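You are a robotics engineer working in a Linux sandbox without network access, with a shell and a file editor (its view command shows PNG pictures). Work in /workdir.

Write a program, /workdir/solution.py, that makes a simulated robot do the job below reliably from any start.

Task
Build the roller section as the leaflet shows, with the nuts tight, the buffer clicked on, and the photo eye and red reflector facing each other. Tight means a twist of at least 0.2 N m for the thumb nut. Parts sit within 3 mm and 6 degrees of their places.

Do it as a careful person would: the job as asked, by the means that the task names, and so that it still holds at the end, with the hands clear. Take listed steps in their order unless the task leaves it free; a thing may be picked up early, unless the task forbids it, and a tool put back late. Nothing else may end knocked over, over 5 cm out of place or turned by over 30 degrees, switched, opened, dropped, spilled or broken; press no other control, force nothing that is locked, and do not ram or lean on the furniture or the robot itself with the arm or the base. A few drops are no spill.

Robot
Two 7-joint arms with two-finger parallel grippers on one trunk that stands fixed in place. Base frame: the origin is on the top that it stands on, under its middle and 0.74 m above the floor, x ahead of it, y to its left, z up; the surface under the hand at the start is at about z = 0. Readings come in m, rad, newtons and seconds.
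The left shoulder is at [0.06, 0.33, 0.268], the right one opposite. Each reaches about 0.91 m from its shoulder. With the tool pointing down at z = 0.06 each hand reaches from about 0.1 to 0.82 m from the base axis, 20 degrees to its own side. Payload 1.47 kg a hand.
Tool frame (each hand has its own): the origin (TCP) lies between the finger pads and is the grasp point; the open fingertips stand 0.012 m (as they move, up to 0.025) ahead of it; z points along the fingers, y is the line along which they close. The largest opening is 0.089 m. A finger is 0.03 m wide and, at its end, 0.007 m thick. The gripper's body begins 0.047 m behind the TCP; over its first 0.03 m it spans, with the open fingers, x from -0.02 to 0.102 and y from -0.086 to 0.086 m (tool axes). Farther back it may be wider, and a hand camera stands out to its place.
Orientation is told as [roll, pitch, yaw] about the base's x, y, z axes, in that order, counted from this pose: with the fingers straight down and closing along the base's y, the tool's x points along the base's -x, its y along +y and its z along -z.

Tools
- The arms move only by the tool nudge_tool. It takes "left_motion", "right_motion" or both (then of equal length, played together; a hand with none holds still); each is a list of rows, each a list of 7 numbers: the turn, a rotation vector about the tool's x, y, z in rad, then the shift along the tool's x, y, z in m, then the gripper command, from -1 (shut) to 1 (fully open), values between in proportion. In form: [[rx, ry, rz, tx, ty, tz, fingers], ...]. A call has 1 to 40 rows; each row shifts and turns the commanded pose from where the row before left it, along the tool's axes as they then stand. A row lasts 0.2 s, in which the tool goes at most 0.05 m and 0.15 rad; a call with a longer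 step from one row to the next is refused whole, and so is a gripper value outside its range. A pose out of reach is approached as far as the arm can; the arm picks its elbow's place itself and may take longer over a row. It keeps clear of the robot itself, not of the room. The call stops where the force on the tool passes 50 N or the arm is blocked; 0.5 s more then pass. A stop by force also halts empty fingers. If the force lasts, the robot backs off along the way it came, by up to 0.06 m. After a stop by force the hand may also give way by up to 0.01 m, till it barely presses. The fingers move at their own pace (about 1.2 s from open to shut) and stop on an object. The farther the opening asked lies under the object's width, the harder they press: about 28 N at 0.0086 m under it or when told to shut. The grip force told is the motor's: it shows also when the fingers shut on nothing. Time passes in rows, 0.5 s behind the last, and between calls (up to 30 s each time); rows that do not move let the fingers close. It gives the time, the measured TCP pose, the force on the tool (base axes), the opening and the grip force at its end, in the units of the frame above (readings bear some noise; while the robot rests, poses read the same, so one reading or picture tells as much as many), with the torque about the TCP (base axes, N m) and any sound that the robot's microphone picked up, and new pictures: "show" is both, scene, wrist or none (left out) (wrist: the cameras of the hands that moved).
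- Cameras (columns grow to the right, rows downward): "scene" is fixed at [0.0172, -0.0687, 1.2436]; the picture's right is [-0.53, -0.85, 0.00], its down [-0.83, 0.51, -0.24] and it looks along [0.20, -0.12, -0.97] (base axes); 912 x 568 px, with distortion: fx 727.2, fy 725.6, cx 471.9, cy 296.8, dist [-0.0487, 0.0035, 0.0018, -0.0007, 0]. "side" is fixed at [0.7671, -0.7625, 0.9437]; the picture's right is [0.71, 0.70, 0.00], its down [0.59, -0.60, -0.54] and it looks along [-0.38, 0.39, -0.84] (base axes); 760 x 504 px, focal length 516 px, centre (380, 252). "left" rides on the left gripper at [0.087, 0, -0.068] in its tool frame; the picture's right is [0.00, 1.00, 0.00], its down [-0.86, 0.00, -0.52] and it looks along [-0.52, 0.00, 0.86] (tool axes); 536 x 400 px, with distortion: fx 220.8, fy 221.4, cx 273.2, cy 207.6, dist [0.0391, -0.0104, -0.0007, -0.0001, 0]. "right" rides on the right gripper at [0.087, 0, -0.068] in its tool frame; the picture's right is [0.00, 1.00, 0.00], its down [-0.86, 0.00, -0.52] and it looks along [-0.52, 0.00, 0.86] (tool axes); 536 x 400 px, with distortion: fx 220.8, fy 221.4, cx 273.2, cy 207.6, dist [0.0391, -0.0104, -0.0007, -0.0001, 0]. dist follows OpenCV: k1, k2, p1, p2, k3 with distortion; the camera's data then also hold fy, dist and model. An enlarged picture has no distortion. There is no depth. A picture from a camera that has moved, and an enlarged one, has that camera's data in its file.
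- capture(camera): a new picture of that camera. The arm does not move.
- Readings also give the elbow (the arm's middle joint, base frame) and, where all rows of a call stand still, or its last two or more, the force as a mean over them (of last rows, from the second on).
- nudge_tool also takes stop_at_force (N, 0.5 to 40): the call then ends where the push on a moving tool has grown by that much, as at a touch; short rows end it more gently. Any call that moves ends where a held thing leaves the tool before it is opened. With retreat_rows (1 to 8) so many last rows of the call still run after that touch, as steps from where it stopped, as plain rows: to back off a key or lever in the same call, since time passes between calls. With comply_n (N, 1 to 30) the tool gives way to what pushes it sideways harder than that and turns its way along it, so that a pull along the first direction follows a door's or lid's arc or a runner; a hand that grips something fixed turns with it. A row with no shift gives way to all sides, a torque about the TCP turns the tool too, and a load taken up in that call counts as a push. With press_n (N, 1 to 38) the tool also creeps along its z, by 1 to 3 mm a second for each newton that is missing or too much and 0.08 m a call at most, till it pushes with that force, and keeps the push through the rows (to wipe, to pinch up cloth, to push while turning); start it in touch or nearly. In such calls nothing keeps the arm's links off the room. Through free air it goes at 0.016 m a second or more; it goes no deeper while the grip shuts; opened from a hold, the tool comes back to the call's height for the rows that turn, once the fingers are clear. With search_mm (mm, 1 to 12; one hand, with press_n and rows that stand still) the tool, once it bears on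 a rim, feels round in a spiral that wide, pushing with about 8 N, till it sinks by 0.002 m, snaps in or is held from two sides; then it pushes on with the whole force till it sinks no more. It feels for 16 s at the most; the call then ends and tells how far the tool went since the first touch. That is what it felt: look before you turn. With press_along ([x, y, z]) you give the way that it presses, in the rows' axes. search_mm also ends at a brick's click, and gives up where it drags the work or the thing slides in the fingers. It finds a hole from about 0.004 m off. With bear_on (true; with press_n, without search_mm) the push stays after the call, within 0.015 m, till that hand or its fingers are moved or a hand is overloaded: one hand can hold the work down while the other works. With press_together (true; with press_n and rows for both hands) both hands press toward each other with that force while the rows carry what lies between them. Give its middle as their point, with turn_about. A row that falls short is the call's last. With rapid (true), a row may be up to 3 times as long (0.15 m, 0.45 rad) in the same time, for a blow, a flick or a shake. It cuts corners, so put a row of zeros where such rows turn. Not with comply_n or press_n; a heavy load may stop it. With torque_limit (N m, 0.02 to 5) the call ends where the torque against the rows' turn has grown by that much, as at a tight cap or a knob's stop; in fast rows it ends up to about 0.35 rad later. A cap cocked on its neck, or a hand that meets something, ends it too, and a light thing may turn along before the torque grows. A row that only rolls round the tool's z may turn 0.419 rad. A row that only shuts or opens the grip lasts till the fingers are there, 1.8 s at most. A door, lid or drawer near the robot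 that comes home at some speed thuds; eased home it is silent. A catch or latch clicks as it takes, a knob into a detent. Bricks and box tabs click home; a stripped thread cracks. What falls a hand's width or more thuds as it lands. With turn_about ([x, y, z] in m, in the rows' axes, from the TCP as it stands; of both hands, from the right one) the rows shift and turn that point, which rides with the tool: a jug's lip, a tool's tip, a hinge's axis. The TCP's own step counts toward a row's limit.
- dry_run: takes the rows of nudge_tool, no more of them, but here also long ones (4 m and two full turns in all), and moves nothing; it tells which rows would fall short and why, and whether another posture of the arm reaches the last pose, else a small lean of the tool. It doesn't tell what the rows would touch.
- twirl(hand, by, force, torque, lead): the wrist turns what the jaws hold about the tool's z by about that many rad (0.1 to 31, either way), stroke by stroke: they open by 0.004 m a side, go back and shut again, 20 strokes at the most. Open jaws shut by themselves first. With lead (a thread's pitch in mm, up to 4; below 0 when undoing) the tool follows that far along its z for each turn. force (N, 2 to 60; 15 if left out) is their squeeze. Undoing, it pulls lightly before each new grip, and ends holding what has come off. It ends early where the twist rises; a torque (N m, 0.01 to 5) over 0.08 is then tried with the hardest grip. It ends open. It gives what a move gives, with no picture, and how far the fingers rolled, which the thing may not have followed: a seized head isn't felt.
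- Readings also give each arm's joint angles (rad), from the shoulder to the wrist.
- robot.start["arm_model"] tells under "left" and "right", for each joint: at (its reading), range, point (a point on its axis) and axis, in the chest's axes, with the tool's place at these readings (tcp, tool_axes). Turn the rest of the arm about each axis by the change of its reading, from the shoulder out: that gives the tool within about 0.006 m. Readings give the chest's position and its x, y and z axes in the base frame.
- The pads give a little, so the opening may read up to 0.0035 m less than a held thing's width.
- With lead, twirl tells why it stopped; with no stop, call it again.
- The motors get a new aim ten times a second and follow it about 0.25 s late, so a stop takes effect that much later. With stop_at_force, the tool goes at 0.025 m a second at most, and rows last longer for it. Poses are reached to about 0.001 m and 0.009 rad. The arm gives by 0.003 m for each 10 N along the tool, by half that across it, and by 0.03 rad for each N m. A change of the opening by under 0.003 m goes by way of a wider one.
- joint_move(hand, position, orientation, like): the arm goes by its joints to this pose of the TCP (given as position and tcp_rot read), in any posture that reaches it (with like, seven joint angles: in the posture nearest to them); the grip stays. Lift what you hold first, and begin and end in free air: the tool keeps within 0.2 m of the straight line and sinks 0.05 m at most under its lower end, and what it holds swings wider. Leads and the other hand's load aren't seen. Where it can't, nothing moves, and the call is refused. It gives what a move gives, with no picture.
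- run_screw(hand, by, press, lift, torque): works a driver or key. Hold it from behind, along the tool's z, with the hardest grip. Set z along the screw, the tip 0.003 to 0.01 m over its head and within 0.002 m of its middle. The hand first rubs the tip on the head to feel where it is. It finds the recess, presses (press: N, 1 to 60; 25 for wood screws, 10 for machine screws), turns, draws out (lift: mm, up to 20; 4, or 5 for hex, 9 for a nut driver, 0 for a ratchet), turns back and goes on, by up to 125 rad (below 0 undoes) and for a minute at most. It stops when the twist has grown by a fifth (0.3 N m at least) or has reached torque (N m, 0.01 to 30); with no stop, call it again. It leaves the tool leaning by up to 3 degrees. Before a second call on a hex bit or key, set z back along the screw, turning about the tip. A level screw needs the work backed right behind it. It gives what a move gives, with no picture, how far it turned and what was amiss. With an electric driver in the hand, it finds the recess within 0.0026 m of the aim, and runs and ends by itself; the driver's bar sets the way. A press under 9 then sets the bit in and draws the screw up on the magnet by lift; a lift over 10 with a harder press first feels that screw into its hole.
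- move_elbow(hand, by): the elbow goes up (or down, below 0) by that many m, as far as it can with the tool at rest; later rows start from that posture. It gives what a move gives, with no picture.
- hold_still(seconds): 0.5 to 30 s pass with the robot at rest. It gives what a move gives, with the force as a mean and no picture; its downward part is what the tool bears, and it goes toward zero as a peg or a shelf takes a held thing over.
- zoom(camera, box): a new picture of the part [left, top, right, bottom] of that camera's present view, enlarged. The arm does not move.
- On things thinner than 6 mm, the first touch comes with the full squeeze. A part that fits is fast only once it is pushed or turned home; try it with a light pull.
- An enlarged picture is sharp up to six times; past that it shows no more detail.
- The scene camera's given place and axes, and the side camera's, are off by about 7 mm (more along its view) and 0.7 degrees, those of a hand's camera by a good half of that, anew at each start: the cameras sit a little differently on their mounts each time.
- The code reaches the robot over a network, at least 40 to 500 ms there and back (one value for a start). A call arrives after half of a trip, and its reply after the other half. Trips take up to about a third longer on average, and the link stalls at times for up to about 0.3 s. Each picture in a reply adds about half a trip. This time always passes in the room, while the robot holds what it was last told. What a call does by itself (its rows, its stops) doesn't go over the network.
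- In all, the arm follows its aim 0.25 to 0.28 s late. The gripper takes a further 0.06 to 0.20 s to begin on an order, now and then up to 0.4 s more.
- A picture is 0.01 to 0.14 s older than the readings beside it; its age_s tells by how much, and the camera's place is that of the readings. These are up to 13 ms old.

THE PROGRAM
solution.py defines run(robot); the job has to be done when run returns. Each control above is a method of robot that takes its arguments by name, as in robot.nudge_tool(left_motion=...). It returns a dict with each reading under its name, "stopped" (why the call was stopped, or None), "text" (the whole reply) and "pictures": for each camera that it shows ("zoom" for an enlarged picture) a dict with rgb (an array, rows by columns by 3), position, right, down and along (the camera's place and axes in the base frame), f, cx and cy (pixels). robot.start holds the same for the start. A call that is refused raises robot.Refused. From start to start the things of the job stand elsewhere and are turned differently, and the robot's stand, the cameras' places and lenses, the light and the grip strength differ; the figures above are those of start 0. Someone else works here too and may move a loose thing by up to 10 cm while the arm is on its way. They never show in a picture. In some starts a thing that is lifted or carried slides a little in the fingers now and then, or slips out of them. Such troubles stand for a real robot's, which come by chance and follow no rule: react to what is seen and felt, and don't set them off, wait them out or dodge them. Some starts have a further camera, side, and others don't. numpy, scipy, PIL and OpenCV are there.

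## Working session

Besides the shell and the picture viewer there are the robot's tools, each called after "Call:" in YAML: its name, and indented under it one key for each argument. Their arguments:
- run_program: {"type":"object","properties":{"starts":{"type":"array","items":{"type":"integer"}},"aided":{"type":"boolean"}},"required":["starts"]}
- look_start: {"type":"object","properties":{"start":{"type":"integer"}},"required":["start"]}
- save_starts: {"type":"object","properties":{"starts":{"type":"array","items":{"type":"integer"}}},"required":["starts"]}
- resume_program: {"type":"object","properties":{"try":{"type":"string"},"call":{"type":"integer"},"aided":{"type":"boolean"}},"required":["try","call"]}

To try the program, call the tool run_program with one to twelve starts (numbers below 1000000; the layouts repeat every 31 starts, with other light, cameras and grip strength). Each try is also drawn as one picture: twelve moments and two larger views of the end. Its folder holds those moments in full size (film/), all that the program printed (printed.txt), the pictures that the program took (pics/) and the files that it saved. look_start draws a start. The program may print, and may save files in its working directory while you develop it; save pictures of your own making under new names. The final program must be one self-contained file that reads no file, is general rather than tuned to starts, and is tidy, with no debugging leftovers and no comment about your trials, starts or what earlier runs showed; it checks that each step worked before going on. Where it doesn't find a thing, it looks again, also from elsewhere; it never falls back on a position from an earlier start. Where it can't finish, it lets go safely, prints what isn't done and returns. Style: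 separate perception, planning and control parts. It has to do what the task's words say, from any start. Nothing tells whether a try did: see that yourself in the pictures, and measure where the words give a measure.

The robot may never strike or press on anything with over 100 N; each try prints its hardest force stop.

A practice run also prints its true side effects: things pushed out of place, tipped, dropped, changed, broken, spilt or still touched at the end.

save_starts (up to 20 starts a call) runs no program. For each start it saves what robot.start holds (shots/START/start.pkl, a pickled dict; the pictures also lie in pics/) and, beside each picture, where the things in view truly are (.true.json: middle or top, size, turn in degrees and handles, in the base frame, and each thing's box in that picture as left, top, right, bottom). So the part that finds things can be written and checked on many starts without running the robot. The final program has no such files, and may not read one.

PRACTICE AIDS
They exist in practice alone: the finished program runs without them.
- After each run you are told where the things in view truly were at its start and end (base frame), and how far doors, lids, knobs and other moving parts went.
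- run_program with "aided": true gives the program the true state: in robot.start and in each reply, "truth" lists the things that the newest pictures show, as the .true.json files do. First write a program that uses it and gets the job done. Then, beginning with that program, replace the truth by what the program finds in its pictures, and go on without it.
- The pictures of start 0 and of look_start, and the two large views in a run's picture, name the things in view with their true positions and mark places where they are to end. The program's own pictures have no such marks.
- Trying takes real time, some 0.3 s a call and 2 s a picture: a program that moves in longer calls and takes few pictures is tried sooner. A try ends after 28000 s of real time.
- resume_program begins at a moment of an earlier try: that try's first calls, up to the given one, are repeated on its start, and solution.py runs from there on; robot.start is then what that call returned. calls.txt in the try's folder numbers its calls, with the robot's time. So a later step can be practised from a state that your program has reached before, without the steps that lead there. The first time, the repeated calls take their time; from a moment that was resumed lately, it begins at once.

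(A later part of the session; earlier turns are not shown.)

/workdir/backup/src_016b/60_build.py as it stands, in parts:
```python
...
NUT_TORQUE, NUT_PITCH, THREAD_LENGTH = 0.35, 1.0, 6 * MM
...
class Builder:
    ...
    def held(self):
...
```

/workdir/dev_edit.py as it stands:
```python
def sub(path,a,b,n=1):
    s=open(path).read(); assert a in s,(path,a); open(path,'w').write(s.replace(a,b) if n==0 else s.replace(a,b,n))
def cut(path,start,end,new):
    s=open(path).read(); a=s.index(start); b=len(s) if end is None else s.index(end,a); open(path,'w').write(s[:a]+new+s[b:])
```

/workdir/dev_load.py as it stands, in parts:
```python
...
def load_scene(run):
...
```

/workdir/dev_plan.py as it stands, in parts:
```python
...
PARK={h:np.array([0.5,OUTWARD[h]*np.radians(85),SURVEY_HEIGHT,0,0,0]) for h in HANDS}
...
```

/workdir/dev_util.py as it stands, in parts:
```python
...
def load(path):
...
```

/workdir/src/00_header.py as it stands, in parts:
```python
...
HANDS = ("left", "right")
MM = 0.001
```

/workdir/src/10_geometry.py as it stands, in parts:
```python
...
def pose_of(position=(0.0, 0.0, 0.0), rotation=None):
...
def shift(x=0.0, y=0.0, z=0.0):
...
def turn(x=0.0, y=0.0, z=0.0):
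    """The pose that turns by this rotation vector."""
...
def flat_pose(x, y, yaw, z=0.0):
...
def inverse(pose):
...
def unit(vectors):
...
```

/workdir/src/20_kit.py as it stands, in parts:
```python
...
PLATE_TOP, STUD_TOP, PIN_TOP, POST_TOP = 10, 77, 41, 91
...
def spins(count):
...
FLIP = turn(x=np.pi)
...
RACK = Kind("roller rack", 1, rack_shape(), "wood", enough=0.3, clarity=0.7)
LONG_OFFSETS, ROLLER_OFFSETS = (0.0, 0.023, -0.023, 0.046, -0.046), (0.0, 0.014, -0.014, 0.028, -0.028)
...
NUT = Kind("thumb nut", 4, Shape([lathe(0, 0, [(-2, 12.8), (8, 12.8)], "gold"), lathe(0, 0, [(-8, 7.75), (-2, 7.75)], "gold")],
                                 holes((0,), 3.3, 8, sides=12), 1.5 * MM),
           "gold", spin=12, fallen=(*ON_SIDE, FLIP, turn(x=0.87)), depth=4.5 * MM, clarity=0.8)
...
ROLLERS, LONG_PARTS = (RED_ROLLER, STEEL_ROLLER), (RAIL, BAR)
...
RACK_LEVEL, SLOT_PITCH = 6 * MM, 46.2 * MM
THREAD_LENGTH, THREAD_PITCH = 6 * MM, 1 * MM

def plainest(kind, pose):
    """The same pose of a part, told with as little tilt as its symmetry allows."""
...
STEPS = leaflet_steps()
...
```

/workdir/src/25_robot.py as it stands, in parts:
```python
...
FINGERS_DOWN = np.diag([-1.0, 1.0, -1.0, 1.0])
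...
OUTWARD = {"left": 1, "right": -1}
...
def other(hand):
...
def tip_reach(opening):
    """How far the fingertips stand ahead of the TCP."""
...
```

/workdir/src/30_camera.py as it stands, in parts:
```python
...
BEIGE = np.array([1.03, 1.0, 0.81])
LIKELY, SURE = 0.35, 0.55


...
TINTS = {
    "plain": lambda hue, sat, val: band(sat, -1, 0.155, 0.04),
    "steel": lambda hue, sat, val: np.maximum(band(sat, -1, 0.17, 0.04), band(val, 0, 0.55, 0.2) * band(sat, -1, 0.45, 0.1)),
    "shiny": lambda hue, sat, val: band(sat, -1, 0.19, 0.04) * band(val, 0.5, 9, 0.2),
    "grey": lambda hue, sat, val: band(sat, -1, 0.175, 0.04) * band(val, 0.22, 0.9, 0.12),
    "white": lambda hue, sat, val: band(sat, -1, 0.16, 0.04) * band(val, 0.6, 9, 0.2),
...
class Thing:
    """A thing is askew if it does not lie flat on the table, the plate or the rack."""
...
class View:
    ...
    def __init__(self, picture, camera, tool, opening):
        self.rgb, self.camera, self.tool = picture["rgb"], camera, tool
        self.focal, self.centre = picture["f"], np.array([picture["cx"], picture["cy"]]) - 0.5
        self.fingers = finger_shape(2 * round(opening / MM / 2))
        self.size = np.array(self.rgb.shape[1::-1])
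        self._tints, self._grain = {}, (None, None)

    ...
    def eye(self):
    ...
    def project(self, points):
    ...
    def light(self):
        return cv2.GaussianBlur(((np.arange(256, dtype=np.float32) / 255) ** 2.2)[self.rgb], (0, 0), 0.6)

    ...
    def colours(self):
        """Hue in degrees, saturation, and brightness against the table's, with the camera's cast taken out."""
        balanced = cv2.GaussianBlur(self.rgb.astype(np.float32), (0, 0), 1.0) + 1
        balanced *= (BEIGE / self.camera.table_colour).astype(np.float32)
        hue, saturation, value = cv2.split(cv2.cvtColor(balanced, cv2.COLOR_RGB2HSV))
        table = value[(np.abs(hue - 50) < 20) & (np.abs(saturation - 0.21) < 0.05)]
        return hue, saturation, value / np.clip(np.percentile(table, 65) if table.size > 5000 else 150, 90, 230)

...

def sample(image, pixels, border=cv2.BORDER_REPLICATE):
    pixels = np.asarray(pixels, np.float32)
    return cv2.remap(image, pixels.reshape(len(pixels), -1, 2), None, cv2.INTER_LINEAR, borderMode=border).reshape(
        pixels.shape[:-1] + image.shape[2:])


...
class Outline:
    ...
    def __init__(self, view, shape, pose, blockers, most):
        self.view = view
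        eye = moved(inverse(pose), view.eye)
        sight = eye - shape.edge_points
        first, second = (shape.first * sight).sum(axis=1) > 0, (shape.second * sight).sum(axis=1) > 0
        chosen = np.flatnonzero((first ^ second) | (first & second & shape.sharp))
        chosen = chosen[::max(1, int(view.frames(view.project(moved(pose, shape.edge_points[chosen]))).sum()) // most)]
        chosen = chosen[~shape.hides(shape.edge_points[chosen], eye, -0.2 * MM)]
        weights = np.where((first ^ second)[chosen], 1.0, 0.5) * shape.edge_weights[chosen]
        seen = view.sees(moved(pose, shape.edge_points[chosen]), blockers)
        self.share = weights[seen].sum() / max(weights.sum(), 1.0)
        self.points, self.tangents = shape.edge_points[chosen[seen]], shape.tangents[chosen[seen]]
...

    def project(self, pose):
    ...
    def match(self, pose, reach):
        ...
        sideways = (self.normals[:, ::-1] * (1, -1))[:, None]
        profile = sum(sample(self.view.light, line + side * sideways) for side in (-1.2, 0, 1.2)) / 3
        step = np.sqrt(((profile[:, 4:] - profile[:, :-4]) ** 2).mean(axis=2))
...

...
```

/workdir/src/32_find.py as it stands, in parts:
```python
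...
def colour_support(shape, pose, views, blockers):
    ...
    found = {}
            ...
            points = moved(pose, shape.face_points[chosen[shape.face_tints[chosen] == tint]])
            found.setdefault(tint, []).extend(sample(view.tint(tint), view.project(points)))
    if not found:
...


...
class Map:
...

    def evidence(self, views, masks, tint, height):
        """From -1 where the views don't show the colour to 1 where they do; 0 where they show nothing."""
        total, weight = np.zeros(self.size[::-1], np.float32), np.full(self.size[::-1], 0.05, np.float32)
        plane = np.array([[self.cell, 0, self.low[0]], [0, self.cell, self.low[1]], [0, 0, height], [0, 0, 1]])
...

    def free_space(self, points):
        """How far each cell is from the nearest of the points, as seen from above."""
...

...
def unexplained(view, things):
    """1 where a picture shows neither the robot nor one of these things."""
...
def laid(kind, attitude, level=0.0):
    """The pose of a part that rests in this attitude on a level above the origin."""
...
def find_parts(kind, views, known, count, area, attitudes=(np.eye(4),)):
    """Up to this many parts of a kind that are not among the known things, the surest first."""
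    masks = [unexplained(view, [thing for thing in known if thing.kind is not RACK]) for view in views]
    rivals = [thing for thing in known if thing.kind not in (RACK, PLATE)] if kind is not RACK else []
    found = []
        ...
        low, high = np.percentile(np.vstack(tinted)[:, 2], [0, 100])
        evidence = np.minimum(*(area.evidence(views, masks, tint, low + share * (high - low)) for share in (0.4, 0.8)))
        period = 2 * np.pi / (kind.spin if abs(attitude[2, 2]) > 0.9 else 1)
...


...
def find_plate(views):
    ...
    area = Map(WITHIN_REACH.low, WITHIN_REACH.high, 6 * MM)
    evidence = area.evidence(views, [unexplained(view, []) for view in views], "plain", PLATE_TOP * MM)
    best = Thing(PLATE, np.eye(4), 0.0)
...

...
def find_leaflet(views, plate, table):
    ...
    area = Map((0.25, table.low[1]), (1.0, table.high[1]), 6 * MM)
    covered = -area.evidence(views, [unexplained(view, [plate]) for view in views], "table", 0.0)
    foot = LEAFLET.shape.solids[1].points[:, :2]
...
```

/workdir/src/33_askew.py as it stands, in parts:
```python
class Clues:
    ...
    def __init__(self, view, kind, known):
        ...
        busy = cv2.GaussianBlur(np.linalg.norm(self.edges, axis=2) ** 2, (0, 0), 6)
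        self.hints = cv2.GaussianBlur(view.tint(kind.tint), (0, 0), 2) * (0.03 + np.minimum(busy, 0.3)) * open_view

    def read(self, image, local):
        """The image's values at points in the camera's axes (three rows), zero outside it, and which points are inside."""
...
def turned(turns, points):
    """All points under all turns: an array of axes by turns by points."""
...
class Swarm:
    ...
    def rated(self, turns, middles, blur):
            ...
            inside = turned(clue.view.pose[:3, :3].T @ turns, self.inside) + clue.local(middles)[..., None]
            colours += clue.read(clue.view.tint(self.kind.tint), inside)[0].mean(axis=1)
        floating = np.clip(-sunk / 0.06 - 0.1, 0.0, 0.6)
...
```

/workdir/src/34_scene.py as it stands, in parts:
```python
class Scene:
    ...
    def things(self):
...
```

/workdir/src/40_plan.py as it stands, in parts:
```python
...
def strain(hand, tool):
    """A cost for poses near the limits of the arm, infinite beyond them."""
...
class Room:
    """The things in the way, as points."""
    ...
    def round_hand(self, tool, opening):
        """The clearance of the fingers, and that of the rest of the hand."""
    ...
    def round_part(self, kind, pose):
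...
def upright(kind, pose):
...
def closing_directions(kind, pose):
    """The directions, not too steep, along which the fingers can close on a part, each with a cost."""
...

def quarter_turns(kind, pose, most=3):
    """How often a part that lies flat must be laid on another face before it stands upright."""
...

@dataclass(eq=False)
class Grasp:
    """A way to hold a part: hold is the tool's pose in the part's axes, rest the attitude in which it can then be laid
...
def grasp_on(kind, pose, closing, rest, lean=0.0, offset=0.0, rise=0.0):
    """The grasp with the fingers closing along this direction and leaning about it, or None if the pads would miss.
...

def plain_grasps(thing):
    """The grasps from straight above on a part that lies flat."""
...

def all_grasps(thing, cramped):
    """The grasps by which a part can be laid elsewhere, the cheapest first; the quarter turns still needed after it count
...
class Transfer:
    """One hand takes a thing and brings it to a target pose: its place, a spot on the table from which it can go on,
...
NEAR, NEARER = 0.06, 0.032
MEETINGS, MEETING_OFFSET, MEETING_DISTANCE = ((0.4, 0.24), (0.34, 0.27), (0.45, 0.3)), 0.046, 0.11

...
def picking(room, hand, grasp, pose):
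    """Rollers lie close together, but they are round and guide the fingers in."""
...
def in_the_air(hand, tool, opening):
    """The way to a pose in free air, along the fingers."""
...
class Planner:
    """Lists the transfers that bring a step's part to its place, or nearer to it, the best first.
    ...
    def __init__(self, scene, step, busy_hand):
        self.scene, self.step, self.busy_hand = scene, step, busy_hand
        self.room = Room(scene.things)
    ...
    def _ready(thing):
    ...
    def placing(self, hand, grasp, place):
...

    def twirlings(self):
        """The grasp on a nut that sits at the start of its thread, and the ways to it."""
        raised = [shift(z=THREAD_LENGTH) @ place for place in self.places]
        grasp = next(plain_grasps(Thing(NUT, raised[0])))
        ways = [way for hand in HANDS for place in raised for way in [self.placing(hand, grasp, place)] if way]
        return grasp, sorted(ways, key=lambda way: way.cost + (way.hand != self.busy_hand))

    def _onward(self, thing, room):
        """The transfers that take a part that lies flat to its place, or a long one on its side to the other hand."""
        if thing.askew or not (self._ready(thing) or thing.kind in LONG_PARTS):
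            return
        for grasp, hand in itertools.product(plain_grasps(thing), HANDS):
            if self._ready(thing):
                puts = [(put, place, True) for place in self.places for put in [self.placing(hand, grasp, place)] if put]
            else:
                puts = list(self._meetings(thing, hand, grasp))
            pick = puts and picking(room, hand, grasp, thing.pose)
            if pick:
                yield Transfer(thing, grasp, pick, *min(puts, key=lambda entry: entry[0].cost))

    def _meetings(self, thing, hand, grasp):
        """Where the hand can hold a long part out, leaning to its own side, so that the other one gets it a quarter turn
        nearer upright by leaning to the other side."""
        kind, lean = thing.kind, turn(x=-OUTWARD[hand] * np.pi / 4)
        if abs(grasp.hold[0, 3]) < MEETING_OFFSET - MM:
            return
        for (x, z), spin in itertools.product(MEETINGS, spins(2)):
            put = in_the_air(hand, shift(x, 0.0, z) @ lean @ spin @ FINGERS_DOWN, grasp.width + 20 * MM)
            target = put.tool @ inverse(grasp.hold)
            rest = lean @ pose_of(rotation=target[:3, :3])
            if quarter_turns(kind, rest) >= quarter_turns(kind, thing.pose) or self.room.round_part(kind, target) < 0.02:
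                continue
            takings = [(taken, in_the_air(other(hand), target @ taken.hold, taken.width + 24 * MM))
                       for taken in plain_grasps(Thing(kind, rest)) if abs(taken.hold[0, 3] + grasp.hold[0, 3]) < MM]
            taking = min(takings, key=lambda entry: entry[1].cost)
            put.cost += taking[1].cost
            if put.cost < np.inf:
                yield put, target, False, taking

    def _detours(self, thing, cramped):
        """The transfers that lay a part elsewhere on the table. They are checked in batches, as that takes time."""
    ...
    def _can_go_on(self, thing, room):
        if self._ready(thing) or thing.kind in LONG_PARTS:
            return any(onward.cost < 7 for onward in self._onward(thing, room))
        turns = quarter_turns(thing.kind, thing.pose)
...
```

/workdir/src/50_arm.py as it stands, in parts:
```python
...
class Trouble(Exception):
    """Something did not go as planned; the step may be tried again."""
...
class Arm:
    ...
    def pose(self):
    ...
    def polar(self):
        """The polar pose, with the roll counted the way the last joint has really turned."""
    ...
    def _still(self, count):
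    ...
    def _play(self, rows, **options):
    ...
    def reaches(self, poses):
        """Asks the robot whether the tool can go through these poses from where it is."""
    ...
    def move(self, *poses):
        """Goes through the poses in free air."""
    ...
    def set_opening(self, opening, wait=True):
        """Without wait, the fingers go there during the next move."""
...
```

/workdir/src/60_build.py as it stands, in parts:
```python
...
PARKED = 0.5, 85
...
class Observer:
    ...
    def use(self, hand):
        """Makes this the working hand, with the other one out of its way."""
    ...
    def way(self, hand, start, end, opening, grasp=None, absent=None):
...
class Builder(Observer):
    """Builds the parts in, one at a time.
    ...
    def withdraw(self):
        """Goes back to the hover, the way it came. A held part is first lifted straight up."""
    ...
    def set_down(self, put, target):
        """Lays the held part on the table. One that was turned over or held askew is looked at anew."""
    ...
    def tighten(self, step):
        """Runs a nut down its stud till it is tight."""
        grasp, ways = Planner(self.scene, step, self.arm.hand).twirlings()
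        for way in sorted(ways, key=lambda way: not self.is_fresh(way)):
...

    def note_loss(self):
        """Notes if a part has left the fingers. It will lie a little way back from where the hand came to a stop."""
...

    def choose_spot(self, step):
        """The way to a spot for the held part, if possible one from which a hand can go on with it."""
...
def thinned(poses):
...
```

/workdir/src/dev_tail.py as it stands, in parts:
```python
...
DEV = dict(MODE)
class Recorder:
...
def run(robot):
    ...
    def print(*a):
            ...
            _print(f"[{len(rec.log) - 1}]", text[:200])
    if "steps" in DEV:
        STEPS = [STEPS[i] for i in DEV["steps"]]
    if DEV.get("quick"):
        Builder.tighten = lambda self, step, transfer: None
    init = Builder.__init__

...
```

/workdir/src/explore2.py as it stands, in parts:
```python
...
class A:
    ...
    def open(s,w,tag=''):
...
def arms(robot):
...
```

```bash
cd /workdir; cat > /tmp/prof.py <<'EOF'
exec(open('dev_plan.py').read().split("if __name__")[0])
import cProfile,pstats,signal
sc,_=load_scene('016_start5')
for s in STEPS[:10]:
    sc.built.append(s); sc.loose.remove(next(t for t in sc.loose if t.kind is s.kind))
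sc.loose=[t for t in sc.loose if t.kind is not NUT]
for ai,att in enumerate(NUT.attitudes):
    p=flat_pose(0.31,-0.05,0.3)@laid(NUT,att); th=Thing(NUT,plainest(NUT,p)); t0=time.time()
    G=all_grasps(th,False); print(ai,quarter_turns(NUT,p),len(G),[round(g.cost,1) for g in G[:30:3]],'%.1fs'%(time.time()-t0))
    for g in G[:4]: print('    ',(th.pose@g.hold)[:3,2],(th.pose@g.hold)[:3,1],round(g.width*1e3,1),g.rest[2,:3],quarter_turns(NUT,g.rest))
sc.loose.append(Thing(NUT,plainest(NUT,flat_pose(0.31,-0.05,0.3)@laid(NUT,FLIP))))
def stop(*a): raise KeyboardInterrupt
signal.signal(signal.SIGALRM,stop); signal.alarm(60)
pr=cProfile.Profile()
try: pr.runcall(sim_step,sc,STEPS[10],'left',dict(PARK),True)
except KeyboardInterrupt: pass
pstats.Stats(pr).sort_stats('cumtime').print_stats(18)
EOF
./py /tmp/prof.py 2>&1 | cut -c1-170
```

```text
0 0 108 [np.float64(0.0), np.float64(0.0), np.float64(0.0), np.float64(0.0), np.float64(0.8), np.float64(0.8), np.float64(0.8), np.float64(0.8), np.float64(0.8), np.float
     [ 0.  0. -1.] [-0.3   0.96  0.  ] 25.6 [0. 0. 1.] 0
     [ 0.  0. -1.] [-0.73  0.68  0.  ] 25.6 [0. 0. 1.] 0
     [ 0.  0. -1.] [-0.98  0.22  0.  ] 25.6 [0. 0. 1.] 0
     [ 0.  0. -1.] [-0.96 -0.3   0.  ] 25.6 [0. 0. 1.] 0
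1 1 37 [np.float64(4.2), np.float64(7.0), np.float64(7.8), np.float64(7.8), np.float64(7.8), np.float64(8.5), np.float64(8.6), np.float64(8.8), np.float64(8.8), np.float6
     [-0.26  0.84 -0.47] [0.96 0.3  0.  ] 25.6 [-0.  0.  1.] 0
     [-0. -0. -1.] [0.96 0.3  0.  ] 25.6 [0. 1. 0.] 1
     [-0. -0. -1.] [-0.96 -0.3  -0.  ] 25.6 [0. 1. 0.] 1
     [ 0. -0. -1.] [ 0.3  -0.96  0.  ] 16.0 [ 0.  1. -0.] 1
2 2 38 [np.float64(12.0), np.float64(12.0), np.float64(12.0), np.float64(12.0), np.float64(12.8), np.float64(12.8), np.float64(12.8), np.float64(12.8), np.float64(12.8), 
     [ 0. -0. -1.] [ 0.3  -0.96  0.  ] 25.6 [ 0. -0. -1.] 2
     [-0. -0. -1.] [-0.22 -0.98  0.  ] 25.6 [ 0.  0. -1.] 2
     [-0. -0. -1.] [-0.68 -0.73  0.  ] 25.6 [ 0.  0. -1.] 2
     [-0.  0. -1.] [-0.96 -0.3   0.  ] 25.6 [ 0.  0. -1.] 2
3 1 27 [np.float64(2.5), np.float64(2.8), np.float64(3.6), np.float64(7.0), np.float64(7.8), np.float64(8.5), np.float64(8.6), np.float64(9.4), np.float64(9.9)] 2.9s
     [-0.14  0.45 -0.88] [-0.96 -0.3  -0.  ] 25.6 [0. 0. 1.] 0
     [-0.15  0.48 -0.87] [0.96 0.3  0.  ] 25.6 [0. 0. 1.] 0
     [-0.08  0.25 -0.97] [0.96 0.3  0.  ] 25.6 [0. 0. 1.] 0
     [-0.08  0.25 -0.97] [-0.96 -0.3  -0.  ] 25.6 [0. 0. 1.] 0
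         8689218 function calls (8575938 primitive calls) in 47.826 seconds

   Ordered by: cumulative time
   List reduced from 135 to 18 due to restriction <18>

   ncalls  tottime  percall  cumtime  percall filename:lineno(function)
        1    0.001    0.001   47.827   47.827 <string>:3(sim_step)
        1    0.000    0.000   47.740   47.740 /workdir/src/40_plan.py:335(transfers)
        2    0.005    0.002   47.739   23.870 /workdir/src/40_plan.py:387(_detours)
        2    0.034    0.017   39.420   19.710 /workdir/src/40_plan.py:217(all_grasps)
51000/120    0.331    0.000   37.262    0.311 /workdir/src/40_plan.py:157(quarter_turns)
 7144/904    0.150    0.000   37.213    0.041 {built-in method builtins.min}
57240/1080    0.503    0.000   37.209    0.034 /workdir/src/40_plan.py:166(<genexpr>)
   101856    4.615    0.000   31.172    0.000 /workdir/src/40_plan.py:145(rests)
    25464    1.335    0.000   10.097    0.000 /workdir/src/10_geometry.py:61(swinging)
   189880    0.848    0.000    8.930    0.000 /workdir/src/10_geometry.py:18(turn)
      452    0.006    0.000    8.315    0.018 /workdir/src/40_plan.py:304(picking)
      452    0.024    0.000    8.309    0.018 /workdir/src/40_plan.py:282(access)
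      392    0.021    0.000    7.758    0.020 /workdir/src/40_plan.py:72(round_hand)
      392    4.809    0.012    7.701    0.020 /workdir/src/40_plan.py:63(clearances)
   384830    4.714    0.000    4.714    0.000 {method 'reduce' of 'numpy.ufunc' objects}
    82476    0.763    0.000    4.244    0.000 /workdir/src/40_plan.py:131(extent)
```

```bash
cd /workdir; cat > /tmp/e.py <<'EOF'
from dev_edit import *
P='src/40_plan.py'
cut(P,'def quarter_turns(','@dataclass(eq=False)\nclass Grasp','''def quarter_turns(kind, pose):
    """How often a part that lies flat must be laid on another face before it stands upright."""
    return 0 if upright(kind, pose) else 1 if plainest(kind, pose)[2, 2] > -0.5 else 2


''')
cut(P,'def plain_grasps(','def all_grasps(','''def plain_grasps(thing, rise=0.0):
    """The grasps from straight above on a part that lies flat."""
    for closing, cost in closing_directions(thing.kind, thing.pose):
        for offset in thing.kind.offsets if abs(closing @ thing.pose[:3, 0]) < 0.5 else (0.0,):
            grasp = grasp_on(thing.kind, thing.pose, closing, pose_of(rotation=thing.pose[:3, :3]), 0.0, offset, rise)
            if grasp:
                grasp.cost += cost
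                yield grasp


def giving_grasps(thing):
    """For a part that one hand can't turn upright, the grasps that leave the other hand room to take it over:
    a long part is held off its middle, and a nut that lies on its head by its collar."""
    if thing.kind in LONG_PARTS:
        return [grasp for grasp in plain_grasps(thing) if abs(grasp.hold[0, 3]) > LONG_OFFSETS[-2] - MM]
    if thing.kind is NUT and thing.pose[2, 2] < -0.99:
        return [Grasp(NUT, spin @ shift(z=-3.2 * MM - tip_reach(COLLAR)), COLLAR, 0.0, pose_of(rotation=thing.pose[:3, :3]))
                for spin in spins(NUT.spin)]
    return []


''')
sub(P,"MEETINGS, MEETING_OFFSET, MEETING_DISTANCE = ((0.4, 0.24), (0.34, 0.27), (0.45, 0.3)), 0.046, 0.11","MEETINGS, MEETING_DISTANCE = ((0.4, 0.24), (0.34, 0.27), (0.45, 0.3)), 0.11")
cut(P,'    def _onward(','    def _detours(','''    def _onward(self, thing, room):
        """The transfers that take a part that lies flat to its place, or to the other hand if it has to be turned."""
        if thing.askew:
            return
        for grasp, hand in itertools.product(plain_grasps(thing) if self._ready(thing) else giving_grasps(thing), HANDS):
            if self._ready(thing):
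                puts = [(put, place, True) for place in self.places for put in [self.placing(hand, grasp, place)] if put]
            else:
                puts = list(self._meetings(thing, hand, grasp))
            pick = puts and picking(room, hand, grasp, thing.pose)
            if pick:
                yield Transfer(thing, grasp, pick, *min(puts, key=lambda entry: entry[0].cost))

    def _meetings(self, thing, hand, grasp):
        """Where the hand can hold a part out, leaning to its own side, so that the other one gets it nearer upright by
        leaning to the other side."""
        kind = thing.kind
        angle, rise = (np.pi / 2, 5 * MM) if kind is NUT else (np.pi / 4, 0.0)
        lean = turn(x=-OUTWARD[hand] * angle)
        for (x, z), spin in itertools.product(MEETINGS, spins(2)):
            put = in_the_air(hand, shift(x, 0.0, z) @ lean @ spin @ FINGERS_DOWN, grasp.width + 20 * MM)
            target = put.tool @ inverse(grasp.hold)
            rest = lean @ pose_of(rotation=target[:3, :3])
            if quarter_turns(kind, rest) >= quarter_turns(kind, thing.pose) or self.room.round_part(kind, target) < 0.02:
                continue
            takings = [(taken, in_the_air(other(hand), target @ taken.hold, taken.width + 24 * MM))
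                       for taken in plain_grasps(Thing(kind, rest), rise) if abs(taken.hold[0, 3] + grasp.hold[0, 3]) < MM]
            taking = min(takings, key=lambda entry: entry[1].cost)
            put.cost += taking[1].cost
            if put.cost < np.inf:
                yield put, target, False, taking

''')
sub(P,"if self._ready(thing) or thing.kind in LONG_PARTS:\n            return any","if self._ready(thing) or giving_grasps(thing):\n            return any")
sub('src/20_kit.py',"THREAD_LENGTH, THREAD_PITCH = 6 * MM, 1 * MM","THREAD_LENGTH, THREAD_PITCH, COLLAR = 6 * MM, 1 * MM, 15.5 * MM")
EOF
./py /tmp/e.py; (timeout 400 ./py dev_fallen.py 1 > /tmp/f1.txt 2>&1 &) ; timeout 400 ./py dev_fallen.py 2 > /tmp/f2.txt 2>&1; sleep 15; cat /tmp/f1.txt; echo; cat /tmp/f2.txt
```

```text
side rail 1 [ 0.5 -0.2] l3.9=H>r1.0 3s
side rail 2 [ 0.23 -0.1 ] l2.6=H>r4.0=H>l1.0 6s
steel roller 0 [0.24 0.5 ] l0.6 2s
red roller 0 [ 0.27 -0.43] r3.6 2s
guide bar 1 [ 0.46 -0.37] r3.5=H>l1.7 4s
thumb nut 1 [ 0.31 -0.05] r11.3/30deg>r5.4/62deg>r0.5 9s
thumb nut 2 [ 0.24 -0.22] l0.3=H>l0.1 8s
thumb nut 3 [0.5  0.29] l2.5/28deg>l0.1 4s
end stop 1 [ 0.18 -0.01] r7.0>r7.6/55deg>r0.2 9s
end stop 2 [0.21 0.01] l11.1/30deg>l8.9/62deg>r3.8 7s
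buffer 1 [ 0.53 -0.38] r5.8/28deg>r0.1 5s
buffer 2 [ 0.23 -0.11] l4.5/28deg>l0.1 5s
buffer 3 [0.33 0.47] l9.4/28deg>l3.4/35deg>l0.7 8s
post sleeve 1 [0.33 0.44] l4.4/28deg>l1.8 5s
photo eye 1 [ 0.16 -0.01] l7.1>l4.6/55deg>l2.4 7s
photo eye 2 [0.24 0.41] l4.1/35deg>l0.1 3s
photo eye 3 [ 0.6  -0.24] r4.4/28deg>r0.9 3s
reflector 1 [ 0.35 -0.13] r5.6/55deg>l1.3 6s
reflector 2 [0.25 0.06] r4.7/28deg>r1.2 5s
reflector 3 [ 0.5  -0.25] r9.1/30deg>r4.4/28deg>r0.2 6s

side rail 1 [ 0.2  -0.44] r9.6/15deg>r3.5=H>l1.0 5s
side rail 2 [ 0.47 -0.31] r2.5=H>l4.0=H>r0.8 4s
steel roller 0 [0.59 0.44] l0.2 2s
red roller 0 [ 0.19 -0.03] l2.9 3s
guide bar 1 [ 0.34 -0.2 ] l3.5=H>r1.8 6s
thumb nut 1 [0.48 0.38] l8.9/62deg>r0.8 5s
thumb nut 2 [0.18 0.33] r19.5/15deg>r0.3=H>l0.2 14s
thumb nut 3 [ 0.56 -0.23] r4.8>r0.4 4s
end stop 1 [ 0.55 -0.26] r7.8>r7.6/55deg>r0.2 7s
end stop 2 [ 0.31 -0.31] l10.2/30deg>l6.3/62deg>l0.3 5s
buffer 1 [ 0.48 -0.23] r6.0/28deg>r0.1 7s
buffer 2 [0.55 0.46] l3.4/55deg>l0.3 6s
buffer 3 [0.58 0.49] l9.9/55deg>r6.9/28deg>r0.1 10s
post sleeve 1 [ 0.18 -0.33] l4.0/55deg>l1.7 4s
photo eye 1 [ 0.22 -0.46] r5.4/28deg>r0.4 3s
photo eye 2 [ 0.37 -0.26] l8.4/28deg>l0.2 3s
photo eye 3 [0.45 0.43] l3.5/55deg>l0.1 4s
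reflector 1 [ 0.44 -0.28] l6.5/55deg>l2.6 6s
reflector 2 [ 0.22 -0.24] l6.1>l4.5/35deg>l1.4 9s
reflector 3 [ 0.23 -0.19] r4.5/55deg>r1.3 5s
```

```bash
cd /workdir; cat > /tmp/e.py <<'EOF'
from dev_edit import *
B='src/60_build.py'
cut(B,'    def note_loss(','    def choose_spot(','''    def note_losses(self):
        """Notes if a part has left the fingers. It will lie a little way back from where the hand came to a stop."""
        for arm in self.arms.values():
            if arm.load and not arm.holding:
                back = (self.transfer.thing.pose - arm.pose)[:3, 3] * (1, 1, 0)
                self.missing.append((arm.load.kind, arm.pose[:3, 3] + unit(back) * min(0.1, np.linalg.norm(back))))
                arm.load = None

    def recover(self, step):
        """Gets the hands up and empty, and one of them out of the way."""
        arm, idle = self.arm, self.arms[other(self.arm.hand)]
        self.note_losses()
        if arm.inside:
            hover = arm.inside.hover
            if not arm.load:
                arm.set_opening(max(arm.inside.opening, arm.opening))
            with contextlib.suppress(Trouble):
                self.withdraw()
            self.note_losses()
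            arm.inside = None
            arm.move(hover)
        if idle.load:
            self.use(idle.hand)
        elif OUTWARD[idle.hand] * idle.polar[1] < np.radians(PARKED[1] - 20):
            self.arm = idle
            self.use(arm.hand)
        if self.arm.load:
            self.set_down(*self.choose_spot(step))

''')
P='src/40_plan.py'
cut(P,'    def twirlings(','    def _onward(','''    def twirlings(self):
        """The grasp on a nut that sits at the start of its thread, and the ways to it; first those from which the hand
        has room to turn to either side."""
        raised = [shift(z=THREAD_LENGTH) @ place for place in self.places]
        grasp, ranked = next(plain_grasps(Thing(NUT, raised[0]))), []
        for hand in HANDS:
            ways = [self.placing(hand, grasp, place) for place in raised]
            costs = np.array([way.cost if way else 10.0 for way in ways])
            swept = np.mean([np.roll(costs, by) for by in range(-2, 3)], axis=0) + (hand != self.busy_hand)
            ranked += [(cost, way) for cost, way in zip(swept, ways) if way]
        return grasp, [way for _, way in sorted(ranked, key=lambda entry: entry[0])]

''')
sub('src/60_build.py',"Planner(self.scene, step, self.arm.hand).twirlings()","Planner(self.scene, step, self.arm.hand).twirlings()")
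sub(P,"self.scene, self.step, self.busy_hand = scene, step, busy_hand","self.scene, self.busy_hand = scene, busy_hand")
T='src/dev_tail.py'
sub(T,'''    if "steps" in DEV:
        STEPS = [STEPS[i] for i in DEV["steps"]]
    if DEV.get("quick"):
        Builder.tighten = lambda self, step, transfer: None
''','''    rng = np.random.default_rng(int(abs(sum(robot.start["left_joint angles"]) + sum(robot.start["right_joint angles"])) * 1e4) + DEV.get("seed", 0))
    if "groups" in DEV:
        DEV["steps"] = DEV["groups"][rng.integers(len(DEV["groups"]))]
        print("steps", DEV["steps"])
    if "steps" in DEV:
        STEPS = [STEPS[i] for i in DEV["steps"]]
    if DEV.get("quick"):
        Builder.tighten = lambda self, step: None
    pick, tried = Builder.pick, set()

    def pick_and_drop(self, transfer):
        pick(self, transfer)
        arm, kind, step = self.arm, transfer.thing.kind, STEPS[len(self.done)]
        print(" picked", kind.name, arm.hand, "final" if transfer.final else "handover" if transfer.taking else "detour", "cost", round(transfer.cost, 1),
              "lean", round(np.degrees(np.arccos(min(1, -transfer.pick.tool[2, 2])))), "at", np.round(transfer.thing.pose[:3, 3], 3), "width", round(arm.opening / MM, 1))
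        if step in tried or not (DEV.get("tumble") or DEV.get("drop")):
            return
        tried.add(step)
        luck = rng.random()
        if luck < DEV.get("tumble", 0):
            put, target = self.choose_spot(step)
            for _ in range(60):
                angle = np.radians(rng.uniform(55, 108)) * rng.choice([-1, 1])
                lean = turn(x=angle) if kind in LONG_PARTS or rng.random() < 0.4 else turn(y=angle)
                tool = put.hover @ lean
                tool[2, 3] = rng.uniform(0.09, 0.17)
                poses = strain(arm.hand, tool) < 3 and min(Room(self.scene.things).round_hand(tool, 0.06)) > 0.012 and self.way(arm.hand, arm.polar, tool, 0.06, arm.load)
                if poses and arm.reaches(thinned(poses)):
                    break
            else:
                return
            arm.move(*poses)
        elif luck < DEV.get("tumble", 0) + DEV.get("drop", 0):
            poses = self.way(arm.hand, arm.polar, transfer.put.hover, arm.opening, arm.load)
            arm.move(*poses[:1 + int(len(poses) * rng.random() ** 0.6)])
        else:
            return
        print("TEST DROP", kind.name, np.round(arm.pose[:3, 3], 3), np.round(arm.held[0].pose[2, :3], 2))
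        arm.set_opening(arm.opening + 0.025)
        arm._play(arm._still(3))
        arm.set_opening(0.0)
        raise Trouble("test drop")
    Builder.pick = pick_and_drop
''')
EOF
./py /tmp/e.py; ./py dev_names.py | grep -v "unused local" | cut -c1-200; ./mk "dict(groups=[[0,1,2],[0,8,10],[14,15,16,19],[17,18,0]],tumble=0.6,drop=0.1)"; (while true; do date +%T; top -bn1 | head -12 | tail -9 | cut -c1-100; sleep 60; done > /tmp/top.txt 2>&1 &)
```

```text
unused: []
attributes not defined here: ['Refused', 'T', 'all', 'any', 'append', 'argmax', 'argmin', 'as_matrix', 'as_rotvec', 'astype', 'choice', 'copy', 'default_rng', 'dirichlet', 'dry_run', 'exponential', 'e
stored, never read: []
long lines: 9
2590 solution.py
```

Call:
run_program:
  starts: [3,4,6,8,13,14,15,16,17,18,19,20]
  aided: true

```text
start 3: the simulator could not run this start; take another

start 4: the simulator could not run this start; take another

start 6: the simulator could not run this start; take another

start 8: the simulator could not run this start; take another

start 13: the simulator could not run this start; take another

start 14: the simulator could not run this start; take another

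start 15: the simulator could not run this start; take another

start 16: the simulator could not run this start; take another

start 17: the simulator could not run this start; take another

start 18: the simulator could not run this start; take another

start 19: the simulator could not run this start; take another

start 20: the simulator could not run this start; take another
```

```bash
cd /workdir; ls -la runs | tail -16; cat /tmp/top.txt | tail -40; free -m
```

```text
drwxr-xr-x  4 agent agent 4096 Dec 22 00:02 016_start2
drwxr-xr-x  4 agent agent 4096 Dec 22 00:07 016_start5
drwxr-xr-x  4 agent agent 4096 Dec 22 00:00 016_start7
drwxr-xr-x  4 agent agent 4096 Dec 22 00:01 016_start9
drwxr-xr-x  4 agent agent 4096 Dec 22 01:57 017_start13
drwxr-xr-x  4 agent agent 4096 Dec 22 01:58 017_start14
drwxr-xr-x  4 agent agent 4096 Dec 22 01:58 017_start15
drwxr-xr-x  4 agent agent 4096 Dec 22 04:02 017_start16
drwxr-xr-x  4 agent agent 4096 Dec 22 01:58 017_start17
drwxr-xr-x  4 agent agent 4096 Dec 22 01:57 017_start18
drwxr-xr-x  4 agent agent 4096 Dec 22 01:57 017_start19
drwxr-xr-x  4 agent agent 4096 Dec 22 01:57 017_start20
drwxr-xr-x  4 agent agent 4096 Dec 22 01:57 017_start3
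drwxr-xr-x  4 agent agent 4096 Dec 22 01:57 017_start4
drwxr-xr-x  4 agent agent 4096 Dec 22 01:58 017_start6
drwxr-xr-x  4 agent agent 4096 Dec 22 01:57 017_start8
03:13:10
MiB Mem :   3987.2 total,     84.4 free,   3902.8 used,     42.1 buff/cache     
MiB Swap:      0.0 total,      0.0 free,      0.0 used.     84.4 avail Mem 

  PID USER      PR  NI    VIRT    RES    SHR S  %CPU  %MEM     TIME+ COMMAND
   48 root      20   0       0      0      0 R   6.0   0.0  14:44.92 kswapd0
  441 root      20   0   40196  19748   2468 D   4.0   0.5  15:48.63 python3.13
    1 root      10 -10   82632  24860  10028 S   2.8   0.6   5:39.99 process_a+
 6413 agent     20   0  759784 326964    124 D   2.6   8.0   9:37.11 python3.13
 6422 agent     20   0  758948 327608   1620 D   2.5   8.0   9:40.41 python3.13
03:50:31
MiB Mem :   3987.2 total,    344.7 free,   3729.4 used,     74.5 buff/cache     
MiB Swap:      0.0 total,      0.0 free,      0.0 used.    257.8 avail Mem 

  PID USER      PR  NI    VIRT    RES    SHR S  %CPU  %MEM     TIME+ COMMAND
 6390 agent     20   0  764756 338088   6344 R  20.7   8.3  10:20.07 python3.13
 6452 agent     20   0  710936 287864   9872 R  20.7   7.1  11:11.39 python3.13
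 6460 agent     20   0  724460 301264   9808 R  20.7   7.4  12:56.55 python3.13
 6383 agent     20   0  761436 338192   9708 R  16.5   8.3  10:29.75 python3.13
 6404 agent     20   0  757296 333760   9476 R  16.5   8.2  10:16.68 python3.13
04:01:52
MiB Mem :   3987.2 total,    948.9 free,   3115.2 used,     94.6 buff/cache     
MiB Swap:      0.0 total,      0.0 free,      0.0 used.    872.0 avail Mem 

  PID USER      PR  NI    VIRT    RES    SHR S  %CPU  %MEM     TIME+ COMMAND
 6383 agent     20   0  792860 367068   7160 R  11.6   9.0  11:04.64 python3.13
 6387 agent     20   0  804188 380360   9224 R  11.6   9.3  11:46.64 python3.13
 6390 agent     20   0  808204 383464   8272 R  11.6   9.4  11:16.49 python3.13
 6422 agent     20   0  787476 362848   8332 R  11.6   8.9  10:56.91 python3.13
 6457 agent     20   0  750164 327568  10332 R  11.6   8.0  10:43.05 python3.13
04:02:53
MiB Mem :   3987.2 total,   3724.0 free,    324.8 used,    124.9 buff/cache     
MiB Swap:      0.0 total,      0.0 free,      0.0 used.   3662.4 avail Mem 

  PID USER      PR  NI    VIRT    RES    SHR S  %CPU  %MEM     TIME+ COMMAND
  441 root      20   0   40196  20468   3188 S   4.9   0.5  16:47.59 python3.13
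    1 root      10 -10   68536  14236  10028 S   0.0   0.3   6:06.62 process_a+
    2 root      20   0       0      0      0 S   0.0   0.0   0:00.01 kthreadd
    3 root      20   0       0      0      0 S   0.0   0.0   0:00.00 pool_work+
    4 root       0 -20       0      0      0 I   0.0   0.0   0:00.00 kworker/R+
               total        used        free      shared  buff/cache   available
Mem:            3987         318        3731          13         122        3668
Swap:              0           0           0
```

```bash
cd /workdir; pkill -f "top -bn1"; ps aux --sort=-rss | head -5 | cut -c1-150; head -32 /tmp/top.txt; for d in runs/017_*; do echo $d $(ls $d $d/pics | wc -l); tail -n 4 $d/notes.txt 2>/dev/null | cut -c1-200; done; ls runs/017_start16 runs/017_start16/pics | head -30; for d in runs/016_*; do grep -h "stock\|end;" $d/notes.txt | cut -c1-100; done
```

```text
USER       PID %CPU %MEM    VSZ   RSS TTY      STAT START   TIME COMMAND
root         1  1.1  0.3  68536 14240 ?        S<Ll Dec21   6:06 /process_api --firecracker-init --addr 0.0.0.0:2024 --max-ws-buffer-size 32768 --bloc
agent     9099  0.0  0.1   7112  4236 ?        R    04:03   0:00 ps aux --sort=-rss
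agent      447  0.0  0.0   6040  3564 ?        Ss   Dec21   0:02 bash /dev/fd/3
01:54:44
MiB Mem :   3987.2 total,   3609.4 free,    372.5 used,    227.4 buff/cache     
MiB Swap:      0.0 total,      0.0 free,      0.0 used.   3614.7 avail Mem 

  PID USER      PR  NI    VIRT    RES    SHR S  %CPU  %MEM     TIME+ COMMAND
  441 root      20   0   40196  22812   5532 S  13.1   0.6   8:30.21 python3.13
  447 agent     20   0    6040   5052   3740 S   8.7   0.1   0:02.06 bash
 6337 agent     20   0    8484   5596   3336 R   8.7   0.1   0:00.03 top
  446 root      20   0    1400   1148   1040 S   4.4   0.0   0:08.92 memfd:sea+
    1 root      10 -10   68360  14164  10028 S   0.0   0.3   2:31.76 process_a+
01:55:44
MiB Mem :   3987.2 total,   3623.0 free,    358.9 used,    227.5 buff/cache     
MiB Swap:      0.0 total,      0.0 free,      0.0 used.   3628.3 avail Mem 

  PID USER      PR  NI    VIRT    RES    SHR S  %CPU  %MEM     TIME+ COMMAND
    1 root      10 -10   68360  14164  10028 S   0.0   0.3   2:32.11 process_a+
    2 root      20   0       0      0      0 S   0.0   0.0   0:00.01 kthreadd
    3 root      20   0       0      0      0 S   0.0   0.0   0:00.00 pool_work+
    4 root       0 -20       0      0      0 I   0.0   0.0   0:00.00 kworker/R+
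    5 root       0 -20       0      0      0 I   0.0   0.0   0:00.00 kworker/R+
01:56:45
MiB Mem :   3987.2 total,   3069.4 free,    861.1 used,    279.3 buff/cache     
MiB Swap:      0.0 total,      0.0 free,      0.0 used.   3126.1 avail Mem 

  PID USER      PR  NI    VIRT    RES    SHR S  %CPU  %MEM     TIME+ COMMAND
 6404 agent     20   0  410304  99036  47976 S  18.4   2.4   0:03.65 python3.13
 6399 agent     20   0   18552  14688   8776 S  13.8   0.4   0:00.37 python3.13
 6258 root      20   0       0      0      0 I   4.6   0.0   0:06.17 kdamond.0
 6424 agent     20   0    8484   5580   3320 R   4.6   0.1   0:00.02 top
    1 root      10 -10   78476  21640  10028 S   0.0   0.5   2:33.34 process_a+
01:57:45
MiB Mem :   3987.2 total,   2266.6 free,   1621.0 used,    322.7 buff/cache     
runs/017_start13 52
[0 t=0 cpu=3] steps [0, 8, 10]
runs/017_start14 52
[0 t=0 cpu=3] steps [14, 15, 16, 19]
runs/017_start15 52
[0 t=0 cpu=3] steps [17, 18, 0]
runs/017_start16 53
[0 t=0 cpu=3] steps [17, 18, 0]
[43 t=99 cpu=714] stock lacking: [] weak: []
runs/017_start17 52
[0 t=0 cpu=3] steps [0, 8, 10]
runs/017_start18 52
[0 t=0 cpu=3] steps [0, 1, 2]
runs/017_start19 52
[0 t=0 cpu=3] steps [17, 18, 0]
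runs/017_start20 52
[0 t=0 cpu=4] steps [17, 18, 0]
runs/017_start3 52
[0 t=0 cpu=3] steps [0, 8, 10]
runs/017_start4 52
[0 t=0 cpu=3] steps [0, 8, 10]
runs/017_start6 52
[0 t=0 cpu=3] steps [0, 8, 10]
runs/017_start8 52
[0 t=0 cpu=4] steps [0, 1, 2]
runs/017_start16:
log.pkl
notes.txt
pics
printed.txt
scene.pkl
solution.py

runs/017_start16/pics:
000_left.json
000_left.png
000_right.json
000_right.png
000_scene.json
000_scene.png
000_side.json
000_side.png
008_zoom.json
008_zoom.png
010_zoom.json
010_zoom.png
013_zoom.json
013_zoom.png
015_zoom.json
015_zoom.png
018_zoom.json
018_zoom.png
020_zoom.json
020_zoom.png
027_zoom.json
[43 t=101 cpu=48] stock lacking: [] weak: []
[656 t=1753 cpu=396] end; done 5 t 1753 cpu 396
[39 t=87 cpu=51] stock lacking: [] weak: []
[622 t=2160 cpu=395] end; done 5 t 2160 cpu 395
[41 t=93 cpu=47] stock lacking: [] weak: []
[88 t=257 cpu=1053] end; done 1 t 257 cpu 1053
[43 t=101 cpu=55] stock lacking: [] weak: []
[451 t=1132 cpu=233] end; done 12 t 1132 cpu 233
[39 t=88 cpu=49] stock lacking: [] weak: []
[322 t=771 cpu=137] end; done 7 t 771 cpu 137
[41 t=106 cpu=49] stock lacking: [] weak: []
[320 t=902 cpu=125] end; done 12 t 902 cpu 125
```

```bash
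cd /workdir; grep -n "tint(\|\.light\|\.colours\|_tints" src/[0-9]*.py | cut -c1-170; cat > /tmp/e.py <<'EOF'
from dev_edit import *
C='src/30_camera.py'
sub(C,"self._tints, self._grain = {}, (None, None)","self._grain = None, None")
sub(C,'''        return cv2.GaussianBlur(((np.arange(256, dtype=np.float32) / 255) ** 2.2)[self.rgb], (0, 0), 0.6)''',
'''        """The picture in proportion to the light, up to BRIGHTEST."""
        return cv2.GaussianBlur((BRIGHTEST * (np.arange(256) / 255) ** 2.2).astype(np.uint16)[self.rgb], (0, 0), 0.6)''')
sub(C,"LIKELY, SURE = 0.35, 0.55","LIKELY, SURE = 0.35, 0.55\nBRIGHTEST = 65535")
sub(C,"profile = sum(sample(self.view.light, line + side * sideways) for side in (-1.2, 0, 1.2)) / 3","profile = sum(sample(self.view.light, line + side * sideways) / BRIGHTEST for side in (-1.2, 0, 1.2)) / 3")
cut(C,"        return hue, saturation, value / np.clip","\n\ndef sample(",'''        value /= np.clip(np.percentile(table, 65) if table.size > 5000 else 150, 90, 230)
        return np.array([hue, saturation, value], np.float16)

    def tint(self, name, points=None):
        """How much each pixel, or the pixel of each of these points, looks like this colour, from 0 to 1."""
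        colours = self.colours
        if points is not None:
            columns, rows = np.clip(np.round(self.project(points)), 0, self.size - 1).astype(int).T
            colours = colours[:, rows, columns]
        return TINTS[name](*colours.astype(np.float32))
''')
F='src/32_find.py'
sub(F,"extend(sample(view.tint(tint), view.project(points)))","extend(view.tint(tint, points))")
cut(F,"    def evidence(","        total, weight","""    def evidence(self, views, tint, height, known):
        \"\"\"From -1 where the views don't show the colour to 1 where they do; 0 where they show nothing.\"\"\"
""") if False else None
A='src/33_askew.py'
sub(A,"self.view = view\n        expected","self.view, self.tint = view, view.tint(kind.tint)\n        expected")
sub(A,"cv2.GaussianBlur(view.tint(kind.tint), (0, 0), 2)","cv2.GaussianBlur(self.tint, (0, 0), 2)")
sub(A,"clue.read(clue.view.tint(self.kind.tint), inside)","clue.read(clue.tint, inside)")
cut(F,"    def evidence(","    def free_space(",'''    def evidence(self, views, known, tint, heights):
        """From -1 where the views don't show the colour to 1 where they do at all of these heights; 0 where they show
        nothing but the known things."""
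        totals = np.zeros((len(heights), *self.size[::-1]), np.float32)
        weights = np.full_like(totals, 0.05)
        for view in views:
            mask = unexplained(view, known)
            shown = (2 * view.tint(tint) - 1) * mask
            lens = np.column_stack([np.eye(3)[:, :2] * view.focal, [*(view.centre + view.camera.skew * view.focal), 1]])
            for height, total, weight in zip(heights, totals, weights):
                plane = np.array([[self.cell, 0, self.low[0]], [0, self.cell, self.low[1]], [0, 0, height], [0, 0, 1]])
                warp = dict(M=lens @ inverse(view.pose)[:3] @ plane, dsize=self.size, flags=cv2.INTER_LINEAR | cv2.WARP_INVERSE_MAP)
                total += cv2.warpPerspective(shown, **warp)
                weight += cv2.warpPerspective(mask, **warp)
        return (totals / weights).min(axis=0)

''')
sub(F,"    masks = [unexplained(view, [thing for thing in known if thing.kind is not RACK]) for view in views]\n","    opaque = [thing for thing in known if thing.kind is not RACK]\n")
sub(F,"evidence = np.minimum(*(area.evidence(views, masks, tint, low + share * (high - low)) for share in (0.4, 0.8)))","evidence = area.evidence(views, opaque, tint, [low + share * (high - low) for share in (0.4, 0.8)])")
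sub(F,'area.evidence(views, [unexplained(view, []) for view in views], "plain", PLATE_TOP * MM)','area.evidence(views, [], "plain", [PLATE_TOP * MM])')
sub(F,'area.evidence(views, [unexplained(view, [plate]) for view in views], "table", 0.0)','area.evidence(views, [plate], "table", [0.0])')
EOF
./py /tmp/e.py; ./py /tmp/mem.py 016_start5
```

```text
src/10_geometry.py:157:        self.face_points, self.face_normals, self.face_tints = np.vstack(points), np.vstack(normals), np.array(tints)
src/30_camera.py:55:        self._tints, self._grain = {}, (None, None)
src/30_camera.py:116:    def tint(self, name):
src/30_camera.py:118:        if name not in self._tints:
src/30_camera.py:119:            self._tints[name] = TINTS[name](*self.colours).astype(np.float32)
src/30_camera.py:120:        return self._tints[name]
src/30_camera.py:177:        profile = sum(sample(self.view.light, line + side * sideways) for side in (-1.2, 0, 1.2)) / 3
src/32_find.py:32:        chosen = np.flatnonzero(((unit(eye - shape.face_points) * shape.face_normals).sum(axis=1) > 0.5) & (shape.face_tints != ""))
src/32_find.py:36:        for tint in set(shape.face_tints[chosen]):
src/32_find.py:37:            points = moved(pose, shape.face_points[chosen[shape.face_tints[chosen] == tint]])
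src/32_find.py:38:            found.setdefault(tint, []).extend(sample(view.tint(tint), view.project(points)))
src/32_find.py:105:            total += cv2.warpPerspective((2 * view.tint(tint) - 1) * mask, **warp)
src/33_askew.py:20:        self.hints = cv2.GaussianBlur(view.tint(kind.tint), (0, 0), 2) * (0.03 + np.minimum(busy, 0.3)) * open_view
src/33_askew.py:52:        faces = self.random.permutation(np.flatnonzero(shape.face_tints == kind.tint))[:40]
src/33_askew.py:105:            colours += clue.read(clue.view.tint(self.kind.tint), inside)[0].mean(axis=1)
base (92, 94, 2)
loaded (114, 114, 3) (396, 536, 3)
plate (157, 157, 4)
scene (207, 207, 6)
cal (241, 241, 9)
stock (249, 249, 34)
[('plate', 0.87), ('aflet', 0.52), (' rail', 0.77), (' rail', 0.75), ('e bar', 0.78), ('e bar', 0.68), ('oller', 0.72), ('oller', 0.64), ('oller', 0.71), ('oller', 0.7), ('oller', 0.65), ('oller', 0.67), (' rack', 0.54), (' stop', 0.85), ('uffer', 0.82), ('o eye', 0.84), ('ector', 0.75), ('leeve', 0.84), ('leeve', 0.82), ('b nut', 1.0), ('b nut', 0.86), ('b nut', 0.86), ('b nut', 0.75)]
freed (108, 249, 34)
```

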